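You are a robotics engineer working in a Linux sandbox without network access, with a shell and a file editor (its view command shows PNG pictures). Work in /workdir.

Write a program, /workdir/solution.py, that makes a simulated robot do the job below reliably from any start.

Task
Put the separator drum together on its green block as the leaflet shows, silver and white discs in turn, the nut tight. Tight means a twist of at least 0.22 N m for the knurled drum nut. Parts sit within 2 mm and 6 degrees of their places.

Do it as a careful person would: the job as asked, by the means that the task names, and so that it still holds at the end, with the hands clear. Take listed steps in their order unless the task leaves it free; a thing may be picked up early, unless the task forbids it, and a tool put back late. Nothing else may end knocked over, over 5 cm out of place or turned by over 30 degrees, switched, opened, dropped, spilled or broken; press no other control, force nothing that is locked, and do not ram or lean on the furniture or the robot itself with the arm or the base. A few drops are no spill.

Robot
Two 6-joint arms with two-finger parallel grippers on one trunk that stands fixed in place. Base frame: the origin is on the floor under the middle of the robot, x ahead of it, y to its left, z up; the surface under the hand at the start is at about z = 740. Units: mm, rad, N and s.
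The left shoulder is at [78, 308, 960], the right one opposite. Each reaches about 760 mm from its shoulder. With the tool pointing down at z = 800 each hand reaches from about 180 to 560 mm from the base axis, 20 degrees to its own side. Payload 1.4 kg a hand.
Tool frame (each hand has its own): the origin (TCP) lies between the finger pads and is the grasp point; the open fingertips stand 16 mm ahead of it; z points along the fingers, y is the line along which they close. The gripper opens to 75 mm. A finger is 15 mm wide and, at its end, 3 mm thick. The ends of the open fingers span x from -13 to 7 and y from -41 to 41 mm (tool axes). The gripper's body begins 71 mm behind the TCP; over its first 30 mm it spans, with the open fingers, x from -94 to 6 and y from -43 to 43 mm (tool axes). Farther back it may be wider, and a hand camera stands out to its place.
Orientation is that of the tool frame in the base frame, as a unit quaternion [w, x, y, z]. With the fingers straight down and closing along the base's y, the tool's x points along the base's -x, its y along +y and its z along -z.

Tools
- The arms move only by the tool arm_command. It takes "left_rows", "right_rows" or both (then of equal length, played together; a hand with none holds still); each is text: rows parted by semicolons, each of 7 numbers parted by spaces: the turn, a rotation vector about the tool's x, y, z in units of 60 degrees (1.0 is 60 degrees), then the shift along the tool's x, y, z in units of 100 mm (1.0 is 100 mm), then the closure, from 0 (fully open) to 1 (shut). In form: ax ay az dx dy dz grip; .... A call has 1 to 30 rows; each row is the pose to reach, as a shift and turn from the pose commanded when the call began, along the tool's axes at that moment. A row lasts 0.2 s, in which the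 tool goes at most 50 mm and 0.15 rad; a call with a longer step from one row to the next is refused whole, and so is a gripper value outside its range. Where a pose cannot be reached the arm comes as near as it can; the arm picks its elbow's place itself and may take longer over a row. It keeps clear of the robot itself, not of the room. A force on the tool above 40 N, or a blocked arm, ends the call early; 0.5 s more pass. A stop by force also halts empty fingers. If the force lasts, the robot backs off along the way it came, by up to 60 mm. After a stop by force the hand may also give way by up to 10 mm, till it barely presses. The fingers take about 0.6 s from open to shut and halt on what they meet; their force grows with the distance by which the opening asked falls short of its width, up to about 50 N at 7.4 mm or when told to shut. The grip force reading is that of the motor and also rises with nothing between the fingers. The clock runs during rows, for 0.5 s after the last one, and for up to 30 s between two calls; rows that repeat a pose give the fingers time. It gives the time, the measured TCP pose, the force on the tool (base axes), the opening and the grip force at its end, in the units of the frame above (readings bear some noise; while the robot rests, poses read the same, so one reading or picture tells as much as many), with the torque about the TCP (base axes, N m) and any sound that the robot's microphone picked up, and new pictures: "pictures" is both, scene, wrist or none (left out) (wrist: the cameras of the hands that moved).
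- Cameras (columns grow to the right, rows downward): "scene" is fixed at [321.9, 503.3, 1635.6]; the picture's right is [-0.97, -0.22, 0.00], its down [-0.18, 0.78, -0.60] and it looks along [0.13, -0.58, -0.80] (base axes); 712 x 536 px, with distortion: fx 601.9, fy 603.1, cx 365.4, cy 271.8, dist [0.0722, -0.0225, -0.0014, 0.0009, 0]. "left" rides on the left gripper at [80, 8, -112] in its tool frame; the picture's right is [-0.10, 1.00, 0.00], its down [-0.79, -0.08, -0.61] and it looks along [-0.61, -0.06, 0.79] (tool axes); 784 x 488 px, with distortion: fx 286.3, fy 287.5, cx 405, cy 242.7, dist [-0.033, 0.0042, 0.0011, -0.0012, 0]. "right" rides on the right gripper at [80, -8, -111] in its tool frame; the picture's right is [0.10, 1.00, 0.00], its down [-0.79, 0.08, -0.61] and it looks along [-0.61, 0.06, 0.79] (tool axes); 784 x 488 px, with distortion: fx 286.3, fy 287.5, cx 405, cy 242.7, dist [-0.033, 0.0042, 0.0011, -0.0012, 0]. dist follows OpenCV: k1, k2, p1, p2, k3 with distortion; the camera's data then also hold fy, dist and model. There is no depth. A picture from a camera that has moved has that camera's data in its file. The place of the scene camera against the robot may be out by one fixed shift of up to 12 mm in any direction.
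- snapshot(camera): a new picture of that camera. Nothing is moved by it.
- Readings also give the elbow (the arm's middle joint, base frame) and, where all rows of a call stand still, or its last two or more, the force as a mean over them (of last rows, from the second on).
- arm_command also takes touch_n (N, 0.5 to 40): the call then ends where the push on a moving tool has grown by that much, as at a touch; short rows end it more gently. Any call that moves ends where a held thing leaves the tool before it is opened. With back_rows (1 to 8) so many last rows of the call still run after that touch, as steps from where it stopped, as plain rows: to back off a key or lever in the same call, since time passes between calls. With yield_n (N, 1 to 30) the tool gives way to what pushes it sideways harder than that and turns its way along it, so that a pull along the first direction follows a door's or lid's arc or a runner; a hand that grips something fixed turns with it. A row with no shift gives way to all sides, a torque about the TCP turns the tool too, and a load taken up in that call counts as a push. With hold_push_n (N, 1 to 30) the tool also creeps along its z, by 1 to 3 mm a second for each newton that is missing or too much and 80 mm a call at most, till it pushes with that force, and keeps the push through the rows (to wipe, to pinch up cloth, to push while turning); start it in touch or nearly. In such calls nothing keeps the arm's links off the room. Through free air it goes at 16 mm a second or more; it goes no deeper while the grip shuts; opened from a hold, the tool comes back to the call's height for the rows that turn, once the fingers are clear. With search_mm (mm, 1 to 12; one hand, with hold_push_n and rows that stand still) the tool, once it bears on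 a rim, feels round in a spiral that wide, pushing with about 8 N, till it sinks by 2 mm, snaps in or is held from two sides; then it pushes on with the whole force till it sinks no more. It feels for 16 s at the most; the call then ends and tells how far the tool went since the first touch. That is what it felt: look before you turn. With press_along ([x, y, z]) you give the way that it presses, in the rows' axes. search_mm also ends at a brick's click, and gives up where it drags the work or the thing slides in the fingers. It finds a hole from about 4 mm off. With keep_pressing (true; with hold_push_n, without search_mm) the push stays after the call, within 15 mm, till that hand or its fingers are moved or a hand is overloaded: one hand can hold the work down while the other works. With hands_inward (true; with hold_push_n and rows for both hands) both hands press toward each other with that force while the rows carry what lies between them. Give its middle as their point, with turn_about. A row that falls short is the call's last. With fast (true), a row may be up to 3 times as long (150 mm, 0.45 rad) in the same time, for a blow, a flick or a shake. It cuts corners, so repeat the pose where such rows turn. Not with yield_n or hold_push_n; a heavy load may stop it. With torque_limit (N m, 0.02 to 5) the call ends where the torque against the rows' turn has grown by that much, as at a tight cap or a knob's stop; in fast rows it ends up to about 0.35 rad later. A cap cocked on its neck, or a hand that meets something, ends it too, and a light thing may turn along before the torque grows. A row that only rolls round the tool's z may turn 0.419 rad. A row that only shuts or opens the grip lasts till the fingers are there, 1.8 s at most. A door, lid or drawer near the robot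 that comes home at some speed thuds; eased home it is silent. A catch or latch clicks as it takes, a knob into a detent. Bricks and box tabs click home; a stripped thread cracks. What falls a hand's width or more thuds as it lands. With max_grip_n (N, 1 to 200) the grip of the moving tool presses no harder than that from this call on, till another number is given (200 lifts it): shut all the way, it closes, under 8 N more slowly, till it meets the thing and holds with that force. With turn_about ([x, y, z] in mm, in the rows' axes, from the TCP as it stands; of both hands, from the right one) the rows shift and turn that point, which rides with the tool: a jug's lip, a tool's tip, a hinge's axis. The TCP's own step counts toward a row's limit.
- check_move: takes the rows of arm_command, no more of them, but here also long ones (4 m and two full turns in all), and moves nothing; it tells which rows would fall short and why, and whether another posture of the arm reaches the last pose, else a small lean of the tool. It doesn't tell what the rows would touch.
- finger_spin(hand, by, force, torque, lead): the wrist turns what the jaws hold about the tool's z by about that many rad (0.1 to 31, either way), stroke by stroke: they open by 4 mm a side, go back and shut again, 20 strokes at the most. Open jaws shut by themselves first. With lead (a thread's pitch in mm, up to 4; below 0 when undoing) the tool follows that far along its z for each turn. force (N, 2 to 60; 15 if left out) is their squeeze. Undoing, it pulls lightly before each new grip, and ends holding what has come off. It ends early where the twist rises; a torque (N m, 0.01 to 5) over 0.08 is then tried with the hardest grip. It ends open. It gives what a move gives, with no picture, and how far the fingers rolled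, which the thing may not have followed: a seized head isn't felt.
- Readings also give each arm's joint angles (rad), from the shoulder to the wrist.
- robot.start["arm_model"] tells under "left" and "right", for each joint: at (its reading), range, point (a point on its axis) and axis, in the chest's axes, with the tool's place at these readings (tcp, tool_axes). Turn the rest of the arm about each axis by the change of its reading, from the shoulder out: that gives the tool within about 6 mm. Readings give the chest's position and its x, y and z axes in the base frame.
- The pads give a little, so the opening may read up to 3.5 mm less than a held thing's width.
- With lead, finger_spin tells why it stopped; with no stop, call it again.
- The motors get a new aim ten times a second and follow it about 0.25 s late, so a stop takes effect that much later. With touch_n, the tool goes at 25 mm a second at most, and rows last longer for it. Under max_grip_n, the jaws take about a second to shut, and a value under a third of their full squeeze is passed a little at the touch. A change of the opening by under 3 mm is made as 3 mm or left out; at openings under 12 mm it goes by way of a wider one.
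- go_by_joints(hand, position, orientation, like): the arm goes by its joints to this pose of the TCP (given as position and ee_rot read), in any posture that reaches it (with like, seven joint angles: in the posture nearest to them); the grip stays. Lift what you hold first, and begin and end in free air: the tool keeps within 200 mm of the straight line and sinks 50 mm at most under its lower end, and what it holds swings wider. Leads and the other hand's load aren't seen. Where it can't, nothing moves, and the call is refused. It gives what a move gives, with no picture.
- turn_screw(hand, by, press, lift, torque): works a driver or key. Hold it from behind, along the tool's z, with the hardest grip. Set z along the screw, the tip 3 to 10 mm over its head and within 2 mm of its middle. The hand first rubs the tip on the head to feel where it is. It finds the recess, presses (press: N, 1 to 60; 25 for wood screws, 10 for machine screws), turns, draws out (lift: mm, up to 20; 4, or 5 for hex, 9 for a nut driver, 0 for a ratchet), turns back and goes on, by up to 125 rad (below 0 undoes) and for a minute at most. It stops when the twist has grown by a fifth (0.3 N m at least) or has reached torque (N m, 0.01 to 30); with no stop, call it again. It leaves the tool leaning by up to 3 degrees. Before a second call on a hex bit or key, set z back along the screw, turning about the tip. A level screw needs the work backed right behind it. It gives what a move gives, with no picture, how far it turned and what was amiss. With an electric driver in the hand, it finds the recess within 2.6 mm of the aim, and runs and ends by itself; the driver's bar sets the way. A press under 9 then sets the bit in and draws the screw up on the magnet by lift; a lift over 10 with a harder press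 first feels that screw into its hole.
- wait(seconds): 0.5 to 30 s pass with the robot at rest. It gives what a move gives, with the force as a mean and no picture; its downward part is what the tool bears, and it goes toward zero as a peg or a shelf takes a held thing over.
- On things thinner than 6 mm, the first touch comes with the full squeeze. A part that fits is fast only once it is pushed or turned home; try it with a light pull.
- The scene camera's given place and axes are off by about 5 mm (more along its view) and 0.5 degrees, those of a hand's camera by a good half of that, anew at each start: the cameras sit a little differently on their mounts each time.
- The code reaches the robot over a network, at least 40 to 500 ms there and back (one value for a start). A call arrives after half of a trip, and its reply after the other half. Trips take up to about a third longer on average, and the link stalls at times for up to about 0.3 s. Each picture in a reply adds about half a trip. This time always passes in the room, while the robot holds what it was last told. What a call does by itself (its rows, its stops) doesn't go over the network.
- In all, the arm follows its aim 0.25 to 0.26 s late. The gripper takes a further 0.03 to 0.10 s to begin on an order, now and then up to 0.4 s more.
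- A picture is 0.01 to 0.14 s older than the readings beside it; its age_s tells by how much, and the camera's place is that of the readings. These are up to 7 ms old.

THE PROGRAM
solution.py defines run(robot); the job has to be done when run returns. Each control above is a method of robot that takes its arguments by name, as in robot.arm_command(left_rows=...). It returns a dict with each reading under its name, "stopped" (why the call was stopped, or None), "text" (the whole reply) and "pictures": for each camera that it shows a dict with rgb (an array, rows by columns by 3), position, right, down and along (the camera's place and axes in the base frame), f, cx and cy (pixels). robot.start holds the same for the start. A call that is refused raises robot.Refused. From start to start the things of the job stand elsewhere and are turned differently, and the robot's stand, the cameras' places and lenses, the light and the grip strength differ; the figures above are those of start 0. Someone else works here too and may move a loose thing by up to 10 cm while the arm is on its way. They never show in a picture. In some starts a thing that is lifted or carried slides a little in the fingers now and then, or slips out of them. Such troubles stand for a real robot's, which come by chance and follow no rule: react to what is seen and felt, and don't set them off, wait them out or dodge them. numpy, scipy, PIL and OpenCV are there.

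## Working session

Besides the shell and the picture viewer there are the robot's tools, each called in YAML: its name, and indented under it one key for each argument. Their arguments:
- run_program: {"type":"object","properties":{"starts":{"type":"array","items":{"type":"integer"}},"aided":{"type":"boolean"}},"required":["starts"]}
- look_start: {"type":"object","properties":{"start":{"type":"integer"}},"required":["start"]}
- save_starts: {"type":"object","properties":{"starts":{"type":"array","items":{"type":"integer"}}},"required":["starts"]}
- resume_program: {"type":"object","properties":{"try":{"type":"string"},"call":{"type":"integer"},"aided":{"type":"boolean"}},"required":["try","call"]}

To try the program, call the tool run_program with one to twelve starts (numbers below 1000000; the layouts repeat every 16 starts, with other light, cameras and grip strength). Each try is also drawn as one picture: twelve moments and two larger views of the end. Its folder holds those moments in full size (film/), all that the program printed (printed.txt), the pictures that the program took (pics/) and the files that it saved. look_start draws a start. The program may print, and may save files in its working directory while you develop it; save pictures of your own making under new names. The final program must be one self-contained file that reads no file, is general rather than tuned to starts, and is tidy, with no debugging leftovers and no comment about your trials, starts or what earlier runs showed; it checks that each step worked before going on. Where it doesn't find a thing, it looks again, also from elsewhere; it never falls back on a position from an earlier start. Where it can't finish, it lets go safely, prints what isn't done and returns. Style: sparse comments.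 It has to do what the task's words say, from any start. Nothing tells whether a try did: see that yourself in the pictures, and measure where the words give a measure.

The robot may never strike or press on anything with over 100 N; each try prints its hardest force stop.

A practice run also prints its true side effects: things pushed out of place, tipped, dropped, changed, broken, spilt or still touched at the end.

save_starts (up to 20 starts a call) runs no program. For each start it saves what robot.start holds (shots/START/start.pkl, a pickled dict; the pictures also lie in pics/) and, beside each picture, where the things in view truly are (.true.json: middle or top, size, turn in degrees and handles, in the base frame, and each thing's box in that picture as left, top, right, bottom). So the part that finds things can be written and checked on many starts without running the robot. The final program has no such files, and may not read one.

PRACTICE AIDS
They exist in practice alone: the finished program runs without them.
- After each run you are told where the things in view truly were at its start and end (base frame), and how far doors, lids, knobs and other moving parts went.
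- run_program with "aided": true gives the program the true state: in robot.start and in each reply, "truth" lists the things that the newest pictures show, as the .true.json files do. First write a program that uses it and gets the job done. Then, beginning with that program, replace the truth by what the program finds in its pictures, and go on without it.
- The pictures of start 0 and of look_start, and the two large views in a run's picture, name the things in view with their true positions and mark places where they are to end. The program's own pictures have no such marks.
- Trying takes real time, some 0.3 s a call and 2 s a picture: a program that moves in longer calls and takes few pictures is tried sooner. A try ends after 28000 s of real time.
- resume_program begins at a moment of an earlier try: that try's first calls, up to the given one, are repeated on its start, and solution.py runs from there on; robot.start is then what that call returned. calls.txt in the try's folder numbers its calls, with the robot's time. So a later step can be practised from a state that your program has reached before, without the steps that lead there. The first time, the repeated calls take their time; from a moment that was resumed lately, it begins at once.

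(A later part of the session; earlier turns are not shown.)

```bash
cd /workdir; ls; wc -l src/*
```

```text
D.pkl
__pycache__
an_id.py
an_id2.py
base.py
cal1.pkl
cal1.py
cal2.pkl
cal2.py
cal3.py
cal4.py
dev.py
e1.py
e2.py
e3.py
e4.py
ev.sh
kin.py
lib0.py
mk.sh
mont.py
old
pics
plot.py
rp.py
runs
shots
show.py
sm.sh
solution.py
src
start0
t1.py
t2.py
t3.py
t4.py
t5.py
t6.py
t7.py
t8.py
t9.py
tr.py
v
vt.py
x1.py
x2.py
x3.py
x3lib.py
x4.py
x5.py
  131 src/a_arm.py
  274 src/b_vision.py
  290 src/c_world.py
  219 src/d_hand.py
  572 src/e_job.py
   10 src/f_run.py
   72 src/old_a_arm.py
  174 src/old_b_vision.py
   56 src/t_arm.py
  119 src/x_dev.py
 1917 total
```

```bash
cd /workdir; cat src/e_job.py
```

```text
# ---------------------------------------------------------------- handling

# low: the fingertips' height on the part; aside: their distance from its axis; gape: the opening on the way there
Grip = namedtuple("Grip", "low aside width gape squeeze pitches")
PITCHES = (20, 15, 25, 30, 35, 40, 45)
GRIPS = {BOTTOM: Grip(38, 0, 12.4, 55, 200, PITCHES[3:]), RING: Grip(2.3, 27.5, 4, 16, 20, PITCHES[2:]),
         HOLDER: Grip(24, 0, 18, 55, 25, PITCHES), DISC: Grip(-6, 0, 48, 70, 25, PITCHES),
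         CONE: Grip(-6, 0, 48, 70, 25, PITCHES), COVER: Grip(14, 0, 59, 75, 40, PITCHES),
         NUT: Grip(3.5, 0, 34, 56, 30, PITCHES)}
CLEAR = 868.0
CORNER = TIP + [6.5, 0, 0]
STATIONS = [("right", 400, -270, 20), ("left", 400, 230, 20), ("right", 420, -80, 20), ("left", 420, 60, 20),
            ("right", 480, -170, 25), ("right", 340, -400, 15), ("left", 340, 380, 15), ("right", 480, -370, 25),
            ("left", 480, 330, 25), ("right", 300, -170, 5), ("left", 300, 130, 5)]


def hand_at(point, heading, pitch, local=TIP):
    """The hand's pose with a point of its own, the middle between its fingertips, at the point."""
    R = tool_axes(heading, pitch)
    return Pose(R, point - R @ local)


def grasp_pose(kind, pose, heading, pitch, rise=0.0):
    """The hand's pose on a part at the pose, or by rise over it."""
    grip, lean = GRIPS[kind], rot(np.cross(UP, pose.R[:, 2]))
    return Pose(lean, pose.p) @ hand_at(turn(heading) @ [0, -grip.aside, grip.low + rise], heading, pitch)


def carrying(arm, point, heading):
    """The hand's pose that holds its part upright with its base at the point."""
    axis = arm.held.local.R[:, 2]
    side = unit(np.array([0, 1, 0]) - axis * axis[1])
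    R = turn(heading) @ np.array([np.cross(side, axis), side, axis])
    return Pose(R, point - R @ arm.held.local.p)


def raised(arm):
    """The hand's pose, lifted till it and its part pass over everything."""
    return arm.pose + UP * headroom(arm, arm.pose)


def headroom(arm, pose):
    lowest = pose.out(TIP)[2] - 3
    return max(0, CLEAR - (min(lowest, (pose @ arm.held.local).p[2]) if arm.held else lowest))


def hand_points(opening):
    camera = np.array([(x, y, z) for x in (64, 96) for y in (-24, 0, 24) for z in (-96, -128)], float)
    body = np.array([(x, y, -71) for x in (6, -44, -94) for y in (-46, -15, 15, 46)], float)
    return np.vstack([*hand_hulls(opening)[:-1], camera, body])


def cheapest(options, effort):
    """Of options (cost, ...), the one for which cost and effort add up to least, or None."""
    best, least = None, np.inf
    for cost, *option in sorted(options, key=lambda option: option[0]):
        if cost < least and (cost := cost + effort(*option)) < least:
            best, least = option, cost
    return best


class Hands:
    """Looks for parts, takes them and brings them onto a base."""

    def __init__(self, robot):
        self.world = World()
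        self.arms = {side: Arm(robot, side, self.world.belief) for side in ("right", "left")}

    def other(self, arm):
        return self.arms["left" if arm.side == "right" else "right"]

    def look(self, arm, *focus):
        arm.send([arm.aim], pictures="wrist")
        self.other(arm).read(arm.reply)
        self.check_grips()
        held = [each.held for each in self.arms.values() if each.held]
        for thing in self.world.things:
            if not thing.fitted:
                thing.loosen([0.15, 0.05, 0.15, 0.003, 0.008, 0.003] if thing in held else [0.1, 0.1, 0, 0, 0, 0.001])
        self.world.belief.loosen(arm.index[12:18], np.full(6, 0.0005))
        view = arm.view(arm.reply["pictures"][arm.side])
        view.blank(self.other(arm).hulls(), 5)
        self.world.observe(view, arm.lens, [*held, *focus])
        return view

    def check_grips(self):
        for arm in self.arms.values():
            if arm.held and arm.opening < 0.4 * GRIPS[arm.held.kind].width:
                part, arm.held = arm.held, None
                self.world.forget(part)
                raise Trouble(f"the {part.name} is not in the fingers")

    def confirm(self, arm, *things):
        """Looks at things, and gives up their place if neither they nor what they stand on or bear is there."""
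        root = things[0].root
        self.look(arm, root, *things)
        if not any(each.seen for each in [root, *self.world.riders(root)]):
            self.world.forget(root)
            raise Trouble(f"the {root.name} is not where it was")

    def viewpoints(self, thing):
        """Poses from which to look for a thing: round its last place first, then all over the table."""
        if thing.pose.p.any():
            for back, pitch in ((70, 20), (20, 10), (130, 25)):
                for arm in sorted(self.arms.values(), key=lambda arm: norm(thing.pose.p - arm.chain.points[0])):
                    heading = arm.heading(thing.pose.p)
                    yield arm, hand_at(np.r_[thing.pose.p[:2], 880] - turn(heading) @ [back, 0, 0], heading, pitch)
        for side, x, y, pitch in STATIONS:
            place = np.array([x, y, 905.0])
            yield self.arms[side], hand_at(place, 0.5 * self.arms[side].heading(place), pitch)

    def find(self, kind):
        """Makes sure that all things of a kind are found."""
        for again in (False, True):
            for arm, pose in self.viewpoints((self.world.missing(kind) or self.world.parts[kind])[0]):
                if not self.world.missing(kind):
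                    return
                if arm.held or arm.solve(pose) is None:
                    continue
                self.travel(arm, pose, FULLY_OPEN)
                view = self.look(arm)
                for each in filter(self.world.missing, KINDS):
                    self.world.discover(view, arm.lens, each, again or self.world.missing(each)[0].pose.p.any())
        if self.world.missing(kind):
            raise Trouble(f"a {kind.name} is nowhere to be seen")

    def park(self, arm):
        place = np.array([310, 390 if arm.side == "left" else -390, 930.0])
        if norm(arm.pose.out(TIP) - place) > 30:
            arm.move(raised(arm), hand_at(place, arm.heading(place), 10), speed=40)

    def travel(self, arm, goal, opening=None, beside=False):
        """Goes up, across and down to the goal; the other hand makes way unless it is to stay beside."""
        other, way = self.other(arm), goal.p - arm.pose.p
        nearest = arm.pose.p + way * np.clip((other.pose.p - arm.pose.p) @ way / (way @ way + 1), 0, 1)
        if not beside and norm(other.pose.p - nearest) < 260:
            self.park(other)
        over = goal + UP * headroom(arm, goal)
        if opening and abs(opening - arm.opening) > 3:
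            arm.move(raised(arm), speed=25)
            arm.set_opening(opening)
        arm.move(raised(arm), over, goal, speed=25 if arm.held else 40)

    def effort(self, arm, pose, opening, own=None):
        """What a pose costs in reach and nearness to things other than own and what that bears."""
        if any(arm.solve(pose + UP * rise, 0.08) is None for rise in (0, headroom(arm, pose))):
            return np.inf
        points, gap = pose.out(hand_points(opening)), 10.0
        for thing in self.world.things:
            if thing.root is not own and thing is not arm.held:
                local = thing.pose.into(points)
                radius = np.where((thing.kind is BOTTOM) & (local[:, 2] > 30), 7, thing.shape.radius)
                gap = min(gap, np.maximum(norm(local[:, :2]) - radius, local[:, 2] - thing.shape.height).min())
        return 4 * (10 - gap) + norm(pose.p - arm.chain.points[0]) / 20

    def watch(self, arm, place, nearest, beside=False):
        """Brings the hand's camera almost level with a place, if there is room."""
        facing = arm.heading(place)
        post = cheapest([(back / 5 + abs(swing) + rise, hand_at(place + turn(facing + swing) @ [-back, 0, rise], facing + swing, 48))
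                         for back in nearest + np.array([0, 20, 45, 75]) for swing in (0, 15, -15) for rise in (3, 18)],
                        lambda pose: self.effort(arm, pose, FULLY_OPEN))
        if post:
            self.travel(arm, post[0], FULLY_OPEN, beside)
        return post is not None

    def plan(self, things, onward):
        """One of the things, and the arm, heading and pitch to take it with; onward prices what follows."""
        def effort(thing, arm, heading, pitch):
            pose = grasp_pose(thing.kind, thing.pose, heading, pitch)
            cost = self.effort(arm, pose, grip.gape, thing.root)
            return cost + onward(arm, heading, pitch) if cost < np.inf else cost

        grip = GRIPS[things[0].kind]
        best = cheapest([(3 * rank + abs(swing) / 6, thing, arm, arm.heading(thing.pose.p) + swing, pitch)
                         for thing in things for arm in self.arms.values() for rank, pitch in enumerate(grip.pitches)
                         for swing in (0, 15, -15, 30, -30, 50, -50, 70, -70)], effort)
        if not best:
            raise Trouble(f"the {things[0].name} is out of reach")
        return best

    def approach(self, arm, thing, heading, pitch):
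        grip = GRIPS[thing.kind]
        self.travel(arm, grasp_pose(thing.kind, thing.pose, heading, pitch, max(thing.shape.height - grip.low + 14, 38)), grip.gape)
        self.confirm(arm, thing)
        arm.move(grasp_pose(thing.kind, thing.pose, heading, pitch, 12), speed=12)
        self.confirm(arm, thing)

    def take(self, arm, thing, heading, pitch):
        grip, goal = GRIPS[thing.kind], grasp_pose(thing.kind, thing.pose, heading, pitch)
        arm.move(goal, speed=6)
        arm.dip(TIP, goal.out(TIP)[2], 1.0 if thing.kind is RING else 2.5)
        arm.set_opening(0, grip.squeeze)
        thing.home, arm.held = thing.home if thing.fitted else (thing.pose.p, heading), thing
        thing.hand_to(arm)
        thing.local.p[1] = grip.aside
        thing.loosen([1, 1, 1, 0.03, 0.05, 0.03])
        self.check_grips()
        arm.move(arm.pose + UP * 30, speed=8)
        self.look(arm)

    def line_up(self, arm, pose_at, local, target, within, gap=5.0):
        """Hovers so that the shoulder alone would bring a point of the hand to the target; all three are functions."""
        placed = False
        for _ in range(5):
            miss = arm.miss(local(), target())
            if not placed or miss > 3.5 or not -3 < arm.pose.out(local())[2] - target()[2] - gap < 6:
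                arc = about(arm.J, target() - arm.pose.p)[:3, 1]
                arm.move(pose_at(target() + arc / arc[2] * gap), speed=10)
                placed, miss = True, arm.miss(local(), target())
            elif miss < 1.3 * within:
                break
            if miss < 3.5:
                arm.trim(local(), target(), within)
            self.look(arm)

    def enter(self, arm, base, heading, mouth, spot, within, depth=5.0):
        """Lines a point on the held part's axis up with a spot of the base and lowers it by depth past that."""
        part = arm.held
        self.line_up(arm, lambda point: carrying(arm, point - UP * mouth, heading),
                     lambda: part.local.out(UP * mouth), lambda: base.pose.out(spot), within)
        level = base.pose.out(spot)[2] - depth
        if not arm.dip(part.local.out(UP * mouth), level - 1, 2.5):
            arm.shake(0.04)
        if part.pose.out(UP * mouth)[2] > level + 1.5:
            part.loosen([1, 0.3, 1, 0.02, 0.05, 0.02])
            base.loosen([0.7, 0.7, 0.1, 0.01, 0.01, 0])
            raise Trouble(f"the {part.name} does not go on")

    def lower(self, arm, base, heading, height):
        """Lets the held part down the base's axis to the height, shaking it where it sticks."""
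        part, shaken = arm.held, 0
        while (left := base.pose.into(part.pose.p)[2] - height) > 2 and shaken < 3:
            step = min(left, 20)
            arm.move(carrying(arm, base.pose.out(UP * (height + left - step)), heading), speed=8)
            if base.pose.into(part.pose.p)[2] - height > max(2, left - 0.5 * step):
                arm.shake(0.04)
                shaken += 1

    def let_go(self, arm):
        part, arm.held = arm.held, None
        arm.set_opening(1.3 * GRIPS[part.kind].width + 4)
        return part

    def put_back(self, arm):
        part, (place, heading) = arm.held, arm.held.home
        self.travel(arm, carrying(arm, place + UP * 25, heading))
        self.look(arm)
        arm.move(carrying(arm, place, heading), speed=6)
        arm.dip(part.local.p, place[2], 1.0)
        self.let_go(arm).hand_to(None)
        part.loosen([1.5, 1.5, 1.5, 0.03, 0.03, 0.01])
        arm.move(raised(arm), speed=15)


# ---------------------------------------------------------------- the job

RIM, SOCKET, SPINDLE, TUBE, OVERHEAD = 23.7, 16.4, 88.5, 67.0, 112.0
SEATS = {BOTTOM: SOCKET, RING: 13.4, HOLDER: 16.6, DISC: 19.6, CONE: 47.6, COVER: 17.6, NUT: 75.6}
# the height of the bore that has to find a post, the top of that post, the aim's tolerance, the drop at the end
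MOUTHS = {HOLDER: (0, SPINDLE, 0.45, 0), DISC: (10, TUBE, 0.8, 6), CONE: (10, TUBE, 0.8, 6), COVER: (49, SPINDLE, 0.8, 1)}
COLOURS = ["silver", "white", "silver", "white", "silver", "white", "silver"]
DISC_STEP, THREAD, TIGHT = 4.0, 1.75, 0.45


def foot_scores(view, bottom):
    """For each degree of the foot's turn against the bottom's frame, how well its corners fit the picture."""
    scores = []
    for yaw in range(90):
        pose = (bottom.seen.pose if bottom.seen else bottom.pose) @ upright([0, 0, 0], yaw)
        points, tangents, _ = view.outline(FOOT, pose, [(bottom.shape, pose)])
        offset, strength = view.edge_near(*view.trace(pose.out(points), tangents @ pose.R.T), 1.5)
        match, post = strength * np.exp(-(offset / 0.8) ** 2), np.abs(tangents[:, 2]) > 0.5
        scores.append(match[post].sum() / 15 + 0.5 * match[~post].sum() / max(len(match), 1))
    return np.array(scores)


class Job(Hands):
    def __init__(self, robot):
        super().__init__(robot)
        self.block, self.bottom, self.ring, self.cover, self.nut = (
            self.world.parts[kind][0] for kind in (BLOCK, BOTTOM, RING, COVER, NUT))
        self.foot_known, self.done = False, []

    def steps(self):
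        discs = [(f"{colour} disc {i + 1}", self.fit_part, DISC, i) for i, colour in enumerate(COLOURS)]
        return [("drum bottom", self.fit_bottom), ("sealing ring", self.fit_ring), ("disc holder", self.fit_part, HOLDER),
                *discs, ("red cone", self.fit_part, CONE), ("drum cover", self.fit_part, COVER),
                ("drum nut", self.start_nut), ("tightening", self.tighten_nut)]

    def assemble(self):
        for name, step, *details in self.steps():
            if name not in self.done:
                self.persist(step, details)
                self.done.append(name)

    def persist(self, step, details):
        """Each step takes up its work from wherever a trouble has left it."""
        for tries_left in reversed(range(8)):
            try:
                self.check_grips()
                self.find(BLOCK)
                return step(*details)
            except Trouble as trouble:
                print(f"{trouble}{'; trying again' if tries_left else ''}")
                if not tries_left:
                    raise

    def finish(self):
        for arm in self.arms.values():
            if arm.held:
                self.put_back(arm)
            self.park(arm)

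    def stance(self, arm, pose_for, opening):
        """The best heading at the drum for the hand's pose, a function of it, and its cost."""
        straight = arm.heading(self.block.pose.p)
        return min((self.effort(arm, pose_for(straight + swing), opening, self.block) + abs(swing) / 6, straight + swing)
                   for swing in (0, 20, -20))

    def fetch(self, kind, seat, choose=None, onward=None):
        """The arm that holds a part of the kind; one is taken if none does."""
        for arm in self.arms.values():
            if arm.held and arm.held.kind is kind:
                return arm

        @cache
        def at_drum(arm, pitch):
            return self.stance(arm, lambda heading: grasp_pose(kind, upright(seat), heading, pitch), GRIPS[kind].gape)[0]

        self.find(kind)
        choose = choose or (lambda: self.world.parts[kind])
        thing, arm, heading, pitch = self.plan(choose(), onward or (lambda arm, _, pitch: at_drum(arm, pitch)))
        self.approach(arm, thing, heading, pitch)
        if thing not in choose():
            raise Trouble(f"this {thing.name} has the other colour")
        self.take(arm, thing, heading, pitch)
        return arm

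    def bring(self, arm, base, seat, hover):
        """Carries the held part over the base; returns the heading in which it is to go on."""
        cost, heading = self.stance(arm, lambda heading: carrying(arm, base.pose.out(UP * seat), heading), arm.opening)
        if cost == np.inf:
            self.put_back(arm)
            raise Trouble("the drum is out of reach with this grip")
        self.travel(arm, carrying(arm, base.pose.out(UP * hover), heading))
        self.confirm(arm, base)
        return heading

    def release(self, arm, base, seat, doubts=(0.7, 0.7, 2, 0.02, 0.02, 0.001)):
        part = self.let_go(arm)
        part.reset(base, upright(UP * seat, part.pose.yaw - base.pose.yaw), doubts)
        self.bottom.loosen([0.4, 0.4, 0.05, 0.002, 0.002, 0])
        arm.move(raised(arm), speed=15)

    def check_seat(self, arm, part, seat, play):
        self.look(arm, part)
        if not part.seen or abs(part.local.p[2] - seat) > 1.9 or norm(part.local.p[:2]) > 2 + play or part.local.tilt > 4:
            raise Trouble(f"the {part.name} is not seated")
        part.pin(upright(UP * seat, part.local.yaw), [play, play, 0.3, 0.005, 0.005, 1])

    # -- the bottom

    def read_foot(self, arm, heading):
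        """The square foot shows only from the side, so the other hand watches while the bottom is turned."""
        watcher, bottom, place = self.other(arm), self.bottom, self.block.pose.p + UP * 85
        away = 1 if arm.side == "right" else -1
        arm.move(carrying(arm, place, heading))
        if not self.watch(watcher, place, 105, beside=True):
            raise Trouble("the foot cannot be seen")
        scores = np.zeros(90)
        for count, swing in enumerate((0, 15, 30, 22, 7, -8, -16)):
            if swing:
                arm.move(carrying(arm, place, heading + away * swing))
            scores += foot_scores(self.look(watcher), bottom)
            rivals = np.abs(wrap(np.arange(90) - scores.argmax(), 90)) > 8
            if count >= 2 and scores.max() > scores[rivals].max() + 0.45:
                break
        bottom.local = bottom.local @ upright([0, 0, 0], scores.argmax())
        self.foot_known = True
        self.park(watcher)

    def fit_bottom(self):
        block, bottom = self.block, self.bottom
        self.foot_known &= bottom.found

        def squared(arm, heading, pose_for):
            """The heading, nearest to straight, that turns the foot square to the socket, and its cost."""
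            straight = arm.heading(block.pose.p)
            swing = wrap(heading + block.pose.yaw - bottom.pose.yaw - straight, 90)
            return min((self.effort(arm, pose_for(straight + s), 12, block) + abs(s) / 6, straight + s)
                       for s in (swing, swing - 90 * np.sign(swing)))

        def onward(arm, heading, pitch):
            def pose_for(heading):
                return grasp_pose(BOTTOM, upright(block.pose.out(UP * SOCKET)), heading, pitch)
            if self.foot_known:
                return squared(arm, heading, pose_for)[0]
            costs = [self.effort(arm, pose_for(arm.heading(block.pose.p) + swing), 12, block) for swing in (0, 45, -45)]
            return costs[0] + 10 * np.isinf(costs).sum()

        arm = self.fetch(BOTTOM, block.pose.out(UP * SOCKET), onward=onward)
        heading = self.bring(arm, block, SOCKET, 85)
        if not self.foot_known:
            self.read_foot(arm, heading)
        cost, heading = squared(arm, bearing(arm.pose.R[:, 1]) - 90, lambda h: carrying(arm, block.pose.out(UP * SOCKET), h))
        if cost == np.inf:
            self.put_back(arm)
            raise Trouble("the foot cannot be turned square with this grip")
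        arm.move(carrying(arm, block.pose.out(UP * 50), heading))
        self.confirm(arm, block)
        self.foot_known = False
        self.enter(arm, block, heading, 0, UP * RIM, 0.45, 4)
        self.lower(arm, block, heading, SOCKET - 1)
        self.release(arm, block, SOCKET)
        self.check_seat(arm, bottom, SOCKET, 0.8)

    # -- the ring

    def fit_ring(self):
        """The ring is held by its wall and let go a little off the middle, to be nudged home from that side."""
        ring, bottom = self.ring, self.bottom
        if not ring.fitted:
            arm = self.fetch(RING, bottom.pose.out(UP * SEATS[RING]))
            heading = self.bring(arm, bottom, SEATS[RING], OVERHEAD)
            aside = turn(heading) @ [0, -1.5, 0] @ bottom.pose.R
            arm.move(carrying(arm, bottom.pose.out(aside + UP * 36), heading), speed=12)
            self.look(arm, bottom)
            height = 17.5 + max(0, ring.pose.p[2] - arm.pose.out(CORNER)[2])
            self.enter(arm, bottom, heading, 0, aside + UP * height, 0.5, 0)
            self.release(arm, bottom, SEATS[RING])
        self.centre_ring()

    def centre_ring(self):
        for tries_left in reversed(range(5)):
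            if self.ring_seated():
                return
            if tries_left:
                self.nudge_ring()
        raise Trouble("the sealing ring is not seated")

    def ring_seated(self):
        """A ring that is off its middle rides on the boss, which lifts it and the cover."""
        ring, bottom = self.ring, self.bottom
        parts = [part for part in (ring, self.cover) if part.fitted]
        for part in parts:
            part.reset(bottom, upright(UP * (SEATS[part.kind] + 1)), [1.5, 1.5, 1.5, 0.03, 0.03, 0.001])
        bottom.loosen([0.7, 0.7, 0.1, 0.003, 0.003, 0])
        sightings = 0
        for arm in sorted(self.arms.values(), key=lambda arm: norm(arm.pose.p - bottom.pose.p)):
            if not self.cover.fitted and sightings:
                break
            if self.watch(arm, bottom.pose.out(UP * (36 if self.cover.fitted else 60)), 60):
                self.confirm(arm, *parts)
                sightings += bool(parts[-1].seen)
        top = parts[-1].local
        if not sightings or top.p[2] > SEATS[parts[-1].kind] + 0.9 or top.tilt > 1.7 or norm(ring.local.p[:2]) > 2:
            return False
        for part in parts:
            part.pin(upright(UP * SEATS[part.kind]), [0.5, 0.5, 0.3, 0.005, 0.005, 1])
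        return True

    def nudge_ring(self):
        """Straddles the drum off centre and closes, so that one finger pushes the ring's proud side in."""
        bottom = self.bottom
        proud = unit(sum(part.pose.p - bottom.pose.p for part in (self.ring, self.cover) if part.fitted) * [1, 1, 0])

        def target(heading):
            side = turn(heading) @ [0, 1, 0]
            return bottom.pose.out(UP * 14.8) - 3.5 * side * np.sign(side @ proud) - turn(heading) @ [3, 0, 0]

        options = [(abs(swing) / 4 + pitch + abs(wrap(heading + 90 - bearing(proud), 180)), arm, heading, pitch)
                   for arm in self.arms.values() for pitch in (30, 35, 40, 45) for swing in range(-50, 51, 5)
                   for heading in [arm.heading(bottom.pose.p) + swing] if pitch > 30 or not self.nut.fitted]
        best = cheapest(options, lambda arm, heading, pitch: self.effort(
            arm, hand_at(target(heading), heading, pitch, CORNER), FULLY_OPEN, self.block))
        if not best:
            raise Trouble("the sealing ring is out of reach")
        arm, heading, pitch = best
        self.travel(arm, hand_at(target(heading) + UP * 70, heading, pitch, CORNER), FULLY_OPEN)
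        self.confirm(arm, bottom)
        self.line_up(arm, lambda point: hand_at(point, heading, pitch, CORNER), lambda: CORNER, lambda: target(heading), 0.8, 7)
        arm.dip(CORNER, target(heading)[2], 0.6)
        arm.set_opening(64)
        arm.set_opening(FULLY_OPEN)
        arm.move(raised(arm), speed=15)

    # -- the stack

    def discs(self, index):
        """The loose discs of the colour that comes at this place in the stack."""
        loose = [disc for disc in self.world.parts[DISC] if not disc.fitted]
        loose.sort(key=lambda disc: np.median(disc.streaks or [0.03]))
        whites = COLOURS[index:].count("white")
        return loose[:whites] if COLOURS[index] == "white" else loose[whites:]

    def fit_part(self, kind, index=0):
        bottom, seat, (mouth, post, within, drop) = self.bottom, SEATS[kind] + DISC_STEP * index, MOUTHS[kind]
        arm = self.fetch(kind, bottom.pose.out(UP * seat), (lambda: self.discs(index)) if kind is DISC else None)
        part, heading = arm.held, self.bring(arm, bottom, seat, OVERHEAD)
        if post - mouth < SPINDLE:
            self.lower(arm, bottom, heading, post - mouth + 14)
            self.look(arm, bottom)
        self.enter(arm, bottom, heading, mouth, UP * post, within)
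        self.lower(arm, bottom, heading, seat + drop)
        self.release(arm, bottom, seat)
        self.check_seat(arm, part, seat, 0.5)

    # -- the nut

    def start_nut(self):
        """The nut is let go just over the spindle, so that it finds the thread without jarring the drum."""
        nut, bottom = self.nut, self.bottom
        arm = self.fetch(NUT, bottom.pose.out(UP * SEATS[NUT]))
        heading = self.bring(arm, bottom, SEATS[NUT], OVERHEAD)
        self.enter(arm, bottom, heading, 0, UP * (SPINDLE + 2), 0.35, 0)
        self.release(arm, bottom, SPINDLE - 2)
        self.cover.loosen(self.cover.slip)
        self.look(arm, nut)
        if not nut.seen or norm(nut.local.p[:2]) > 3 or nut.local.tilt > 6:
            raise Trouble("the nut is not on the thread")

    def tighten_nut(self):
        nut = self.nut
        self.centre_ring()

        def on_nut(heading):
            return grasp_pose(NUT, upright(self.bottom.pose.out(UP * nut.local.p[2])), heading, pitch, 0.5)

        options = [(pitch - swing, arm, pitch, swing) for arm in self.arms.values() for pitch in PITCHES[:1] + PITCHES[2:]
                   for swing in (45, 35, 25, 15)]
        best = cheapest(options, lambda arm, pitch, swing: max(self.effort(
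            arm, grasp_pose(NUT, nut.pose, arm.heading(nut.pose.p) + s, pitch), 48, self.block) for s in (swing, -swing)))
        if not best:
            raise Trouble("the nut is out of reach")
        arm, pitch, swing = best
        straight = arm.heading(nut.pose.p)
        self.travel(arm, on_nut(straight) + UP * 25, 48)
        self.confirm(arm, nut)
        arm.move(on_nut(straight), speed=8)
        torques = []
        for stroke in range(int(9 * 180 / swing)):
            arm.move(on_nut(straight + swing), speed=45)
            arm.set_opening(0, 20)
            nut.local.p[2] -= THREAD * swing / 180
            arm.move(on_nut(straight - swing), speed=35)
            torques.append(arm.torque())
            stiff = torques[-1] > np.median(torques) + 0.1
            arm.set_opening(46)
            if stroke % 3 == 2 or stiff:
                nut.loosen([0.2, 0.2, 0.5, 0, 0, 0])
                self.confirm(arm, nut)
            if nut.local.p[2] < SEATS[NUT] + (2 if stiff else -0.5):
                break
        friction = min(np.median(torques), 0.25)
        for _ in range(8):
            arm.move(on_nut(heading := straight + swing), speed=45)
            arm.set_opening(0)
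            twist = 0
            while twist < TIGHT and heading > straight - swing:
                heading -= 2 if twist > 0.12 else 5
                arm.move(on_nut(heading), speed=5)
                twist = arm.torque() - friction
            arm.move(arm.pose)
            arm.set_opening(46)
            if twist >= TIGHT:
                break
        arm.move(raised(arm), speed=15)
        self.check_seat(arm, nut, SEATS[NUT], 0.5)
        if twist < TIGHT:
            raise Trouble("the nut is not tight")
```

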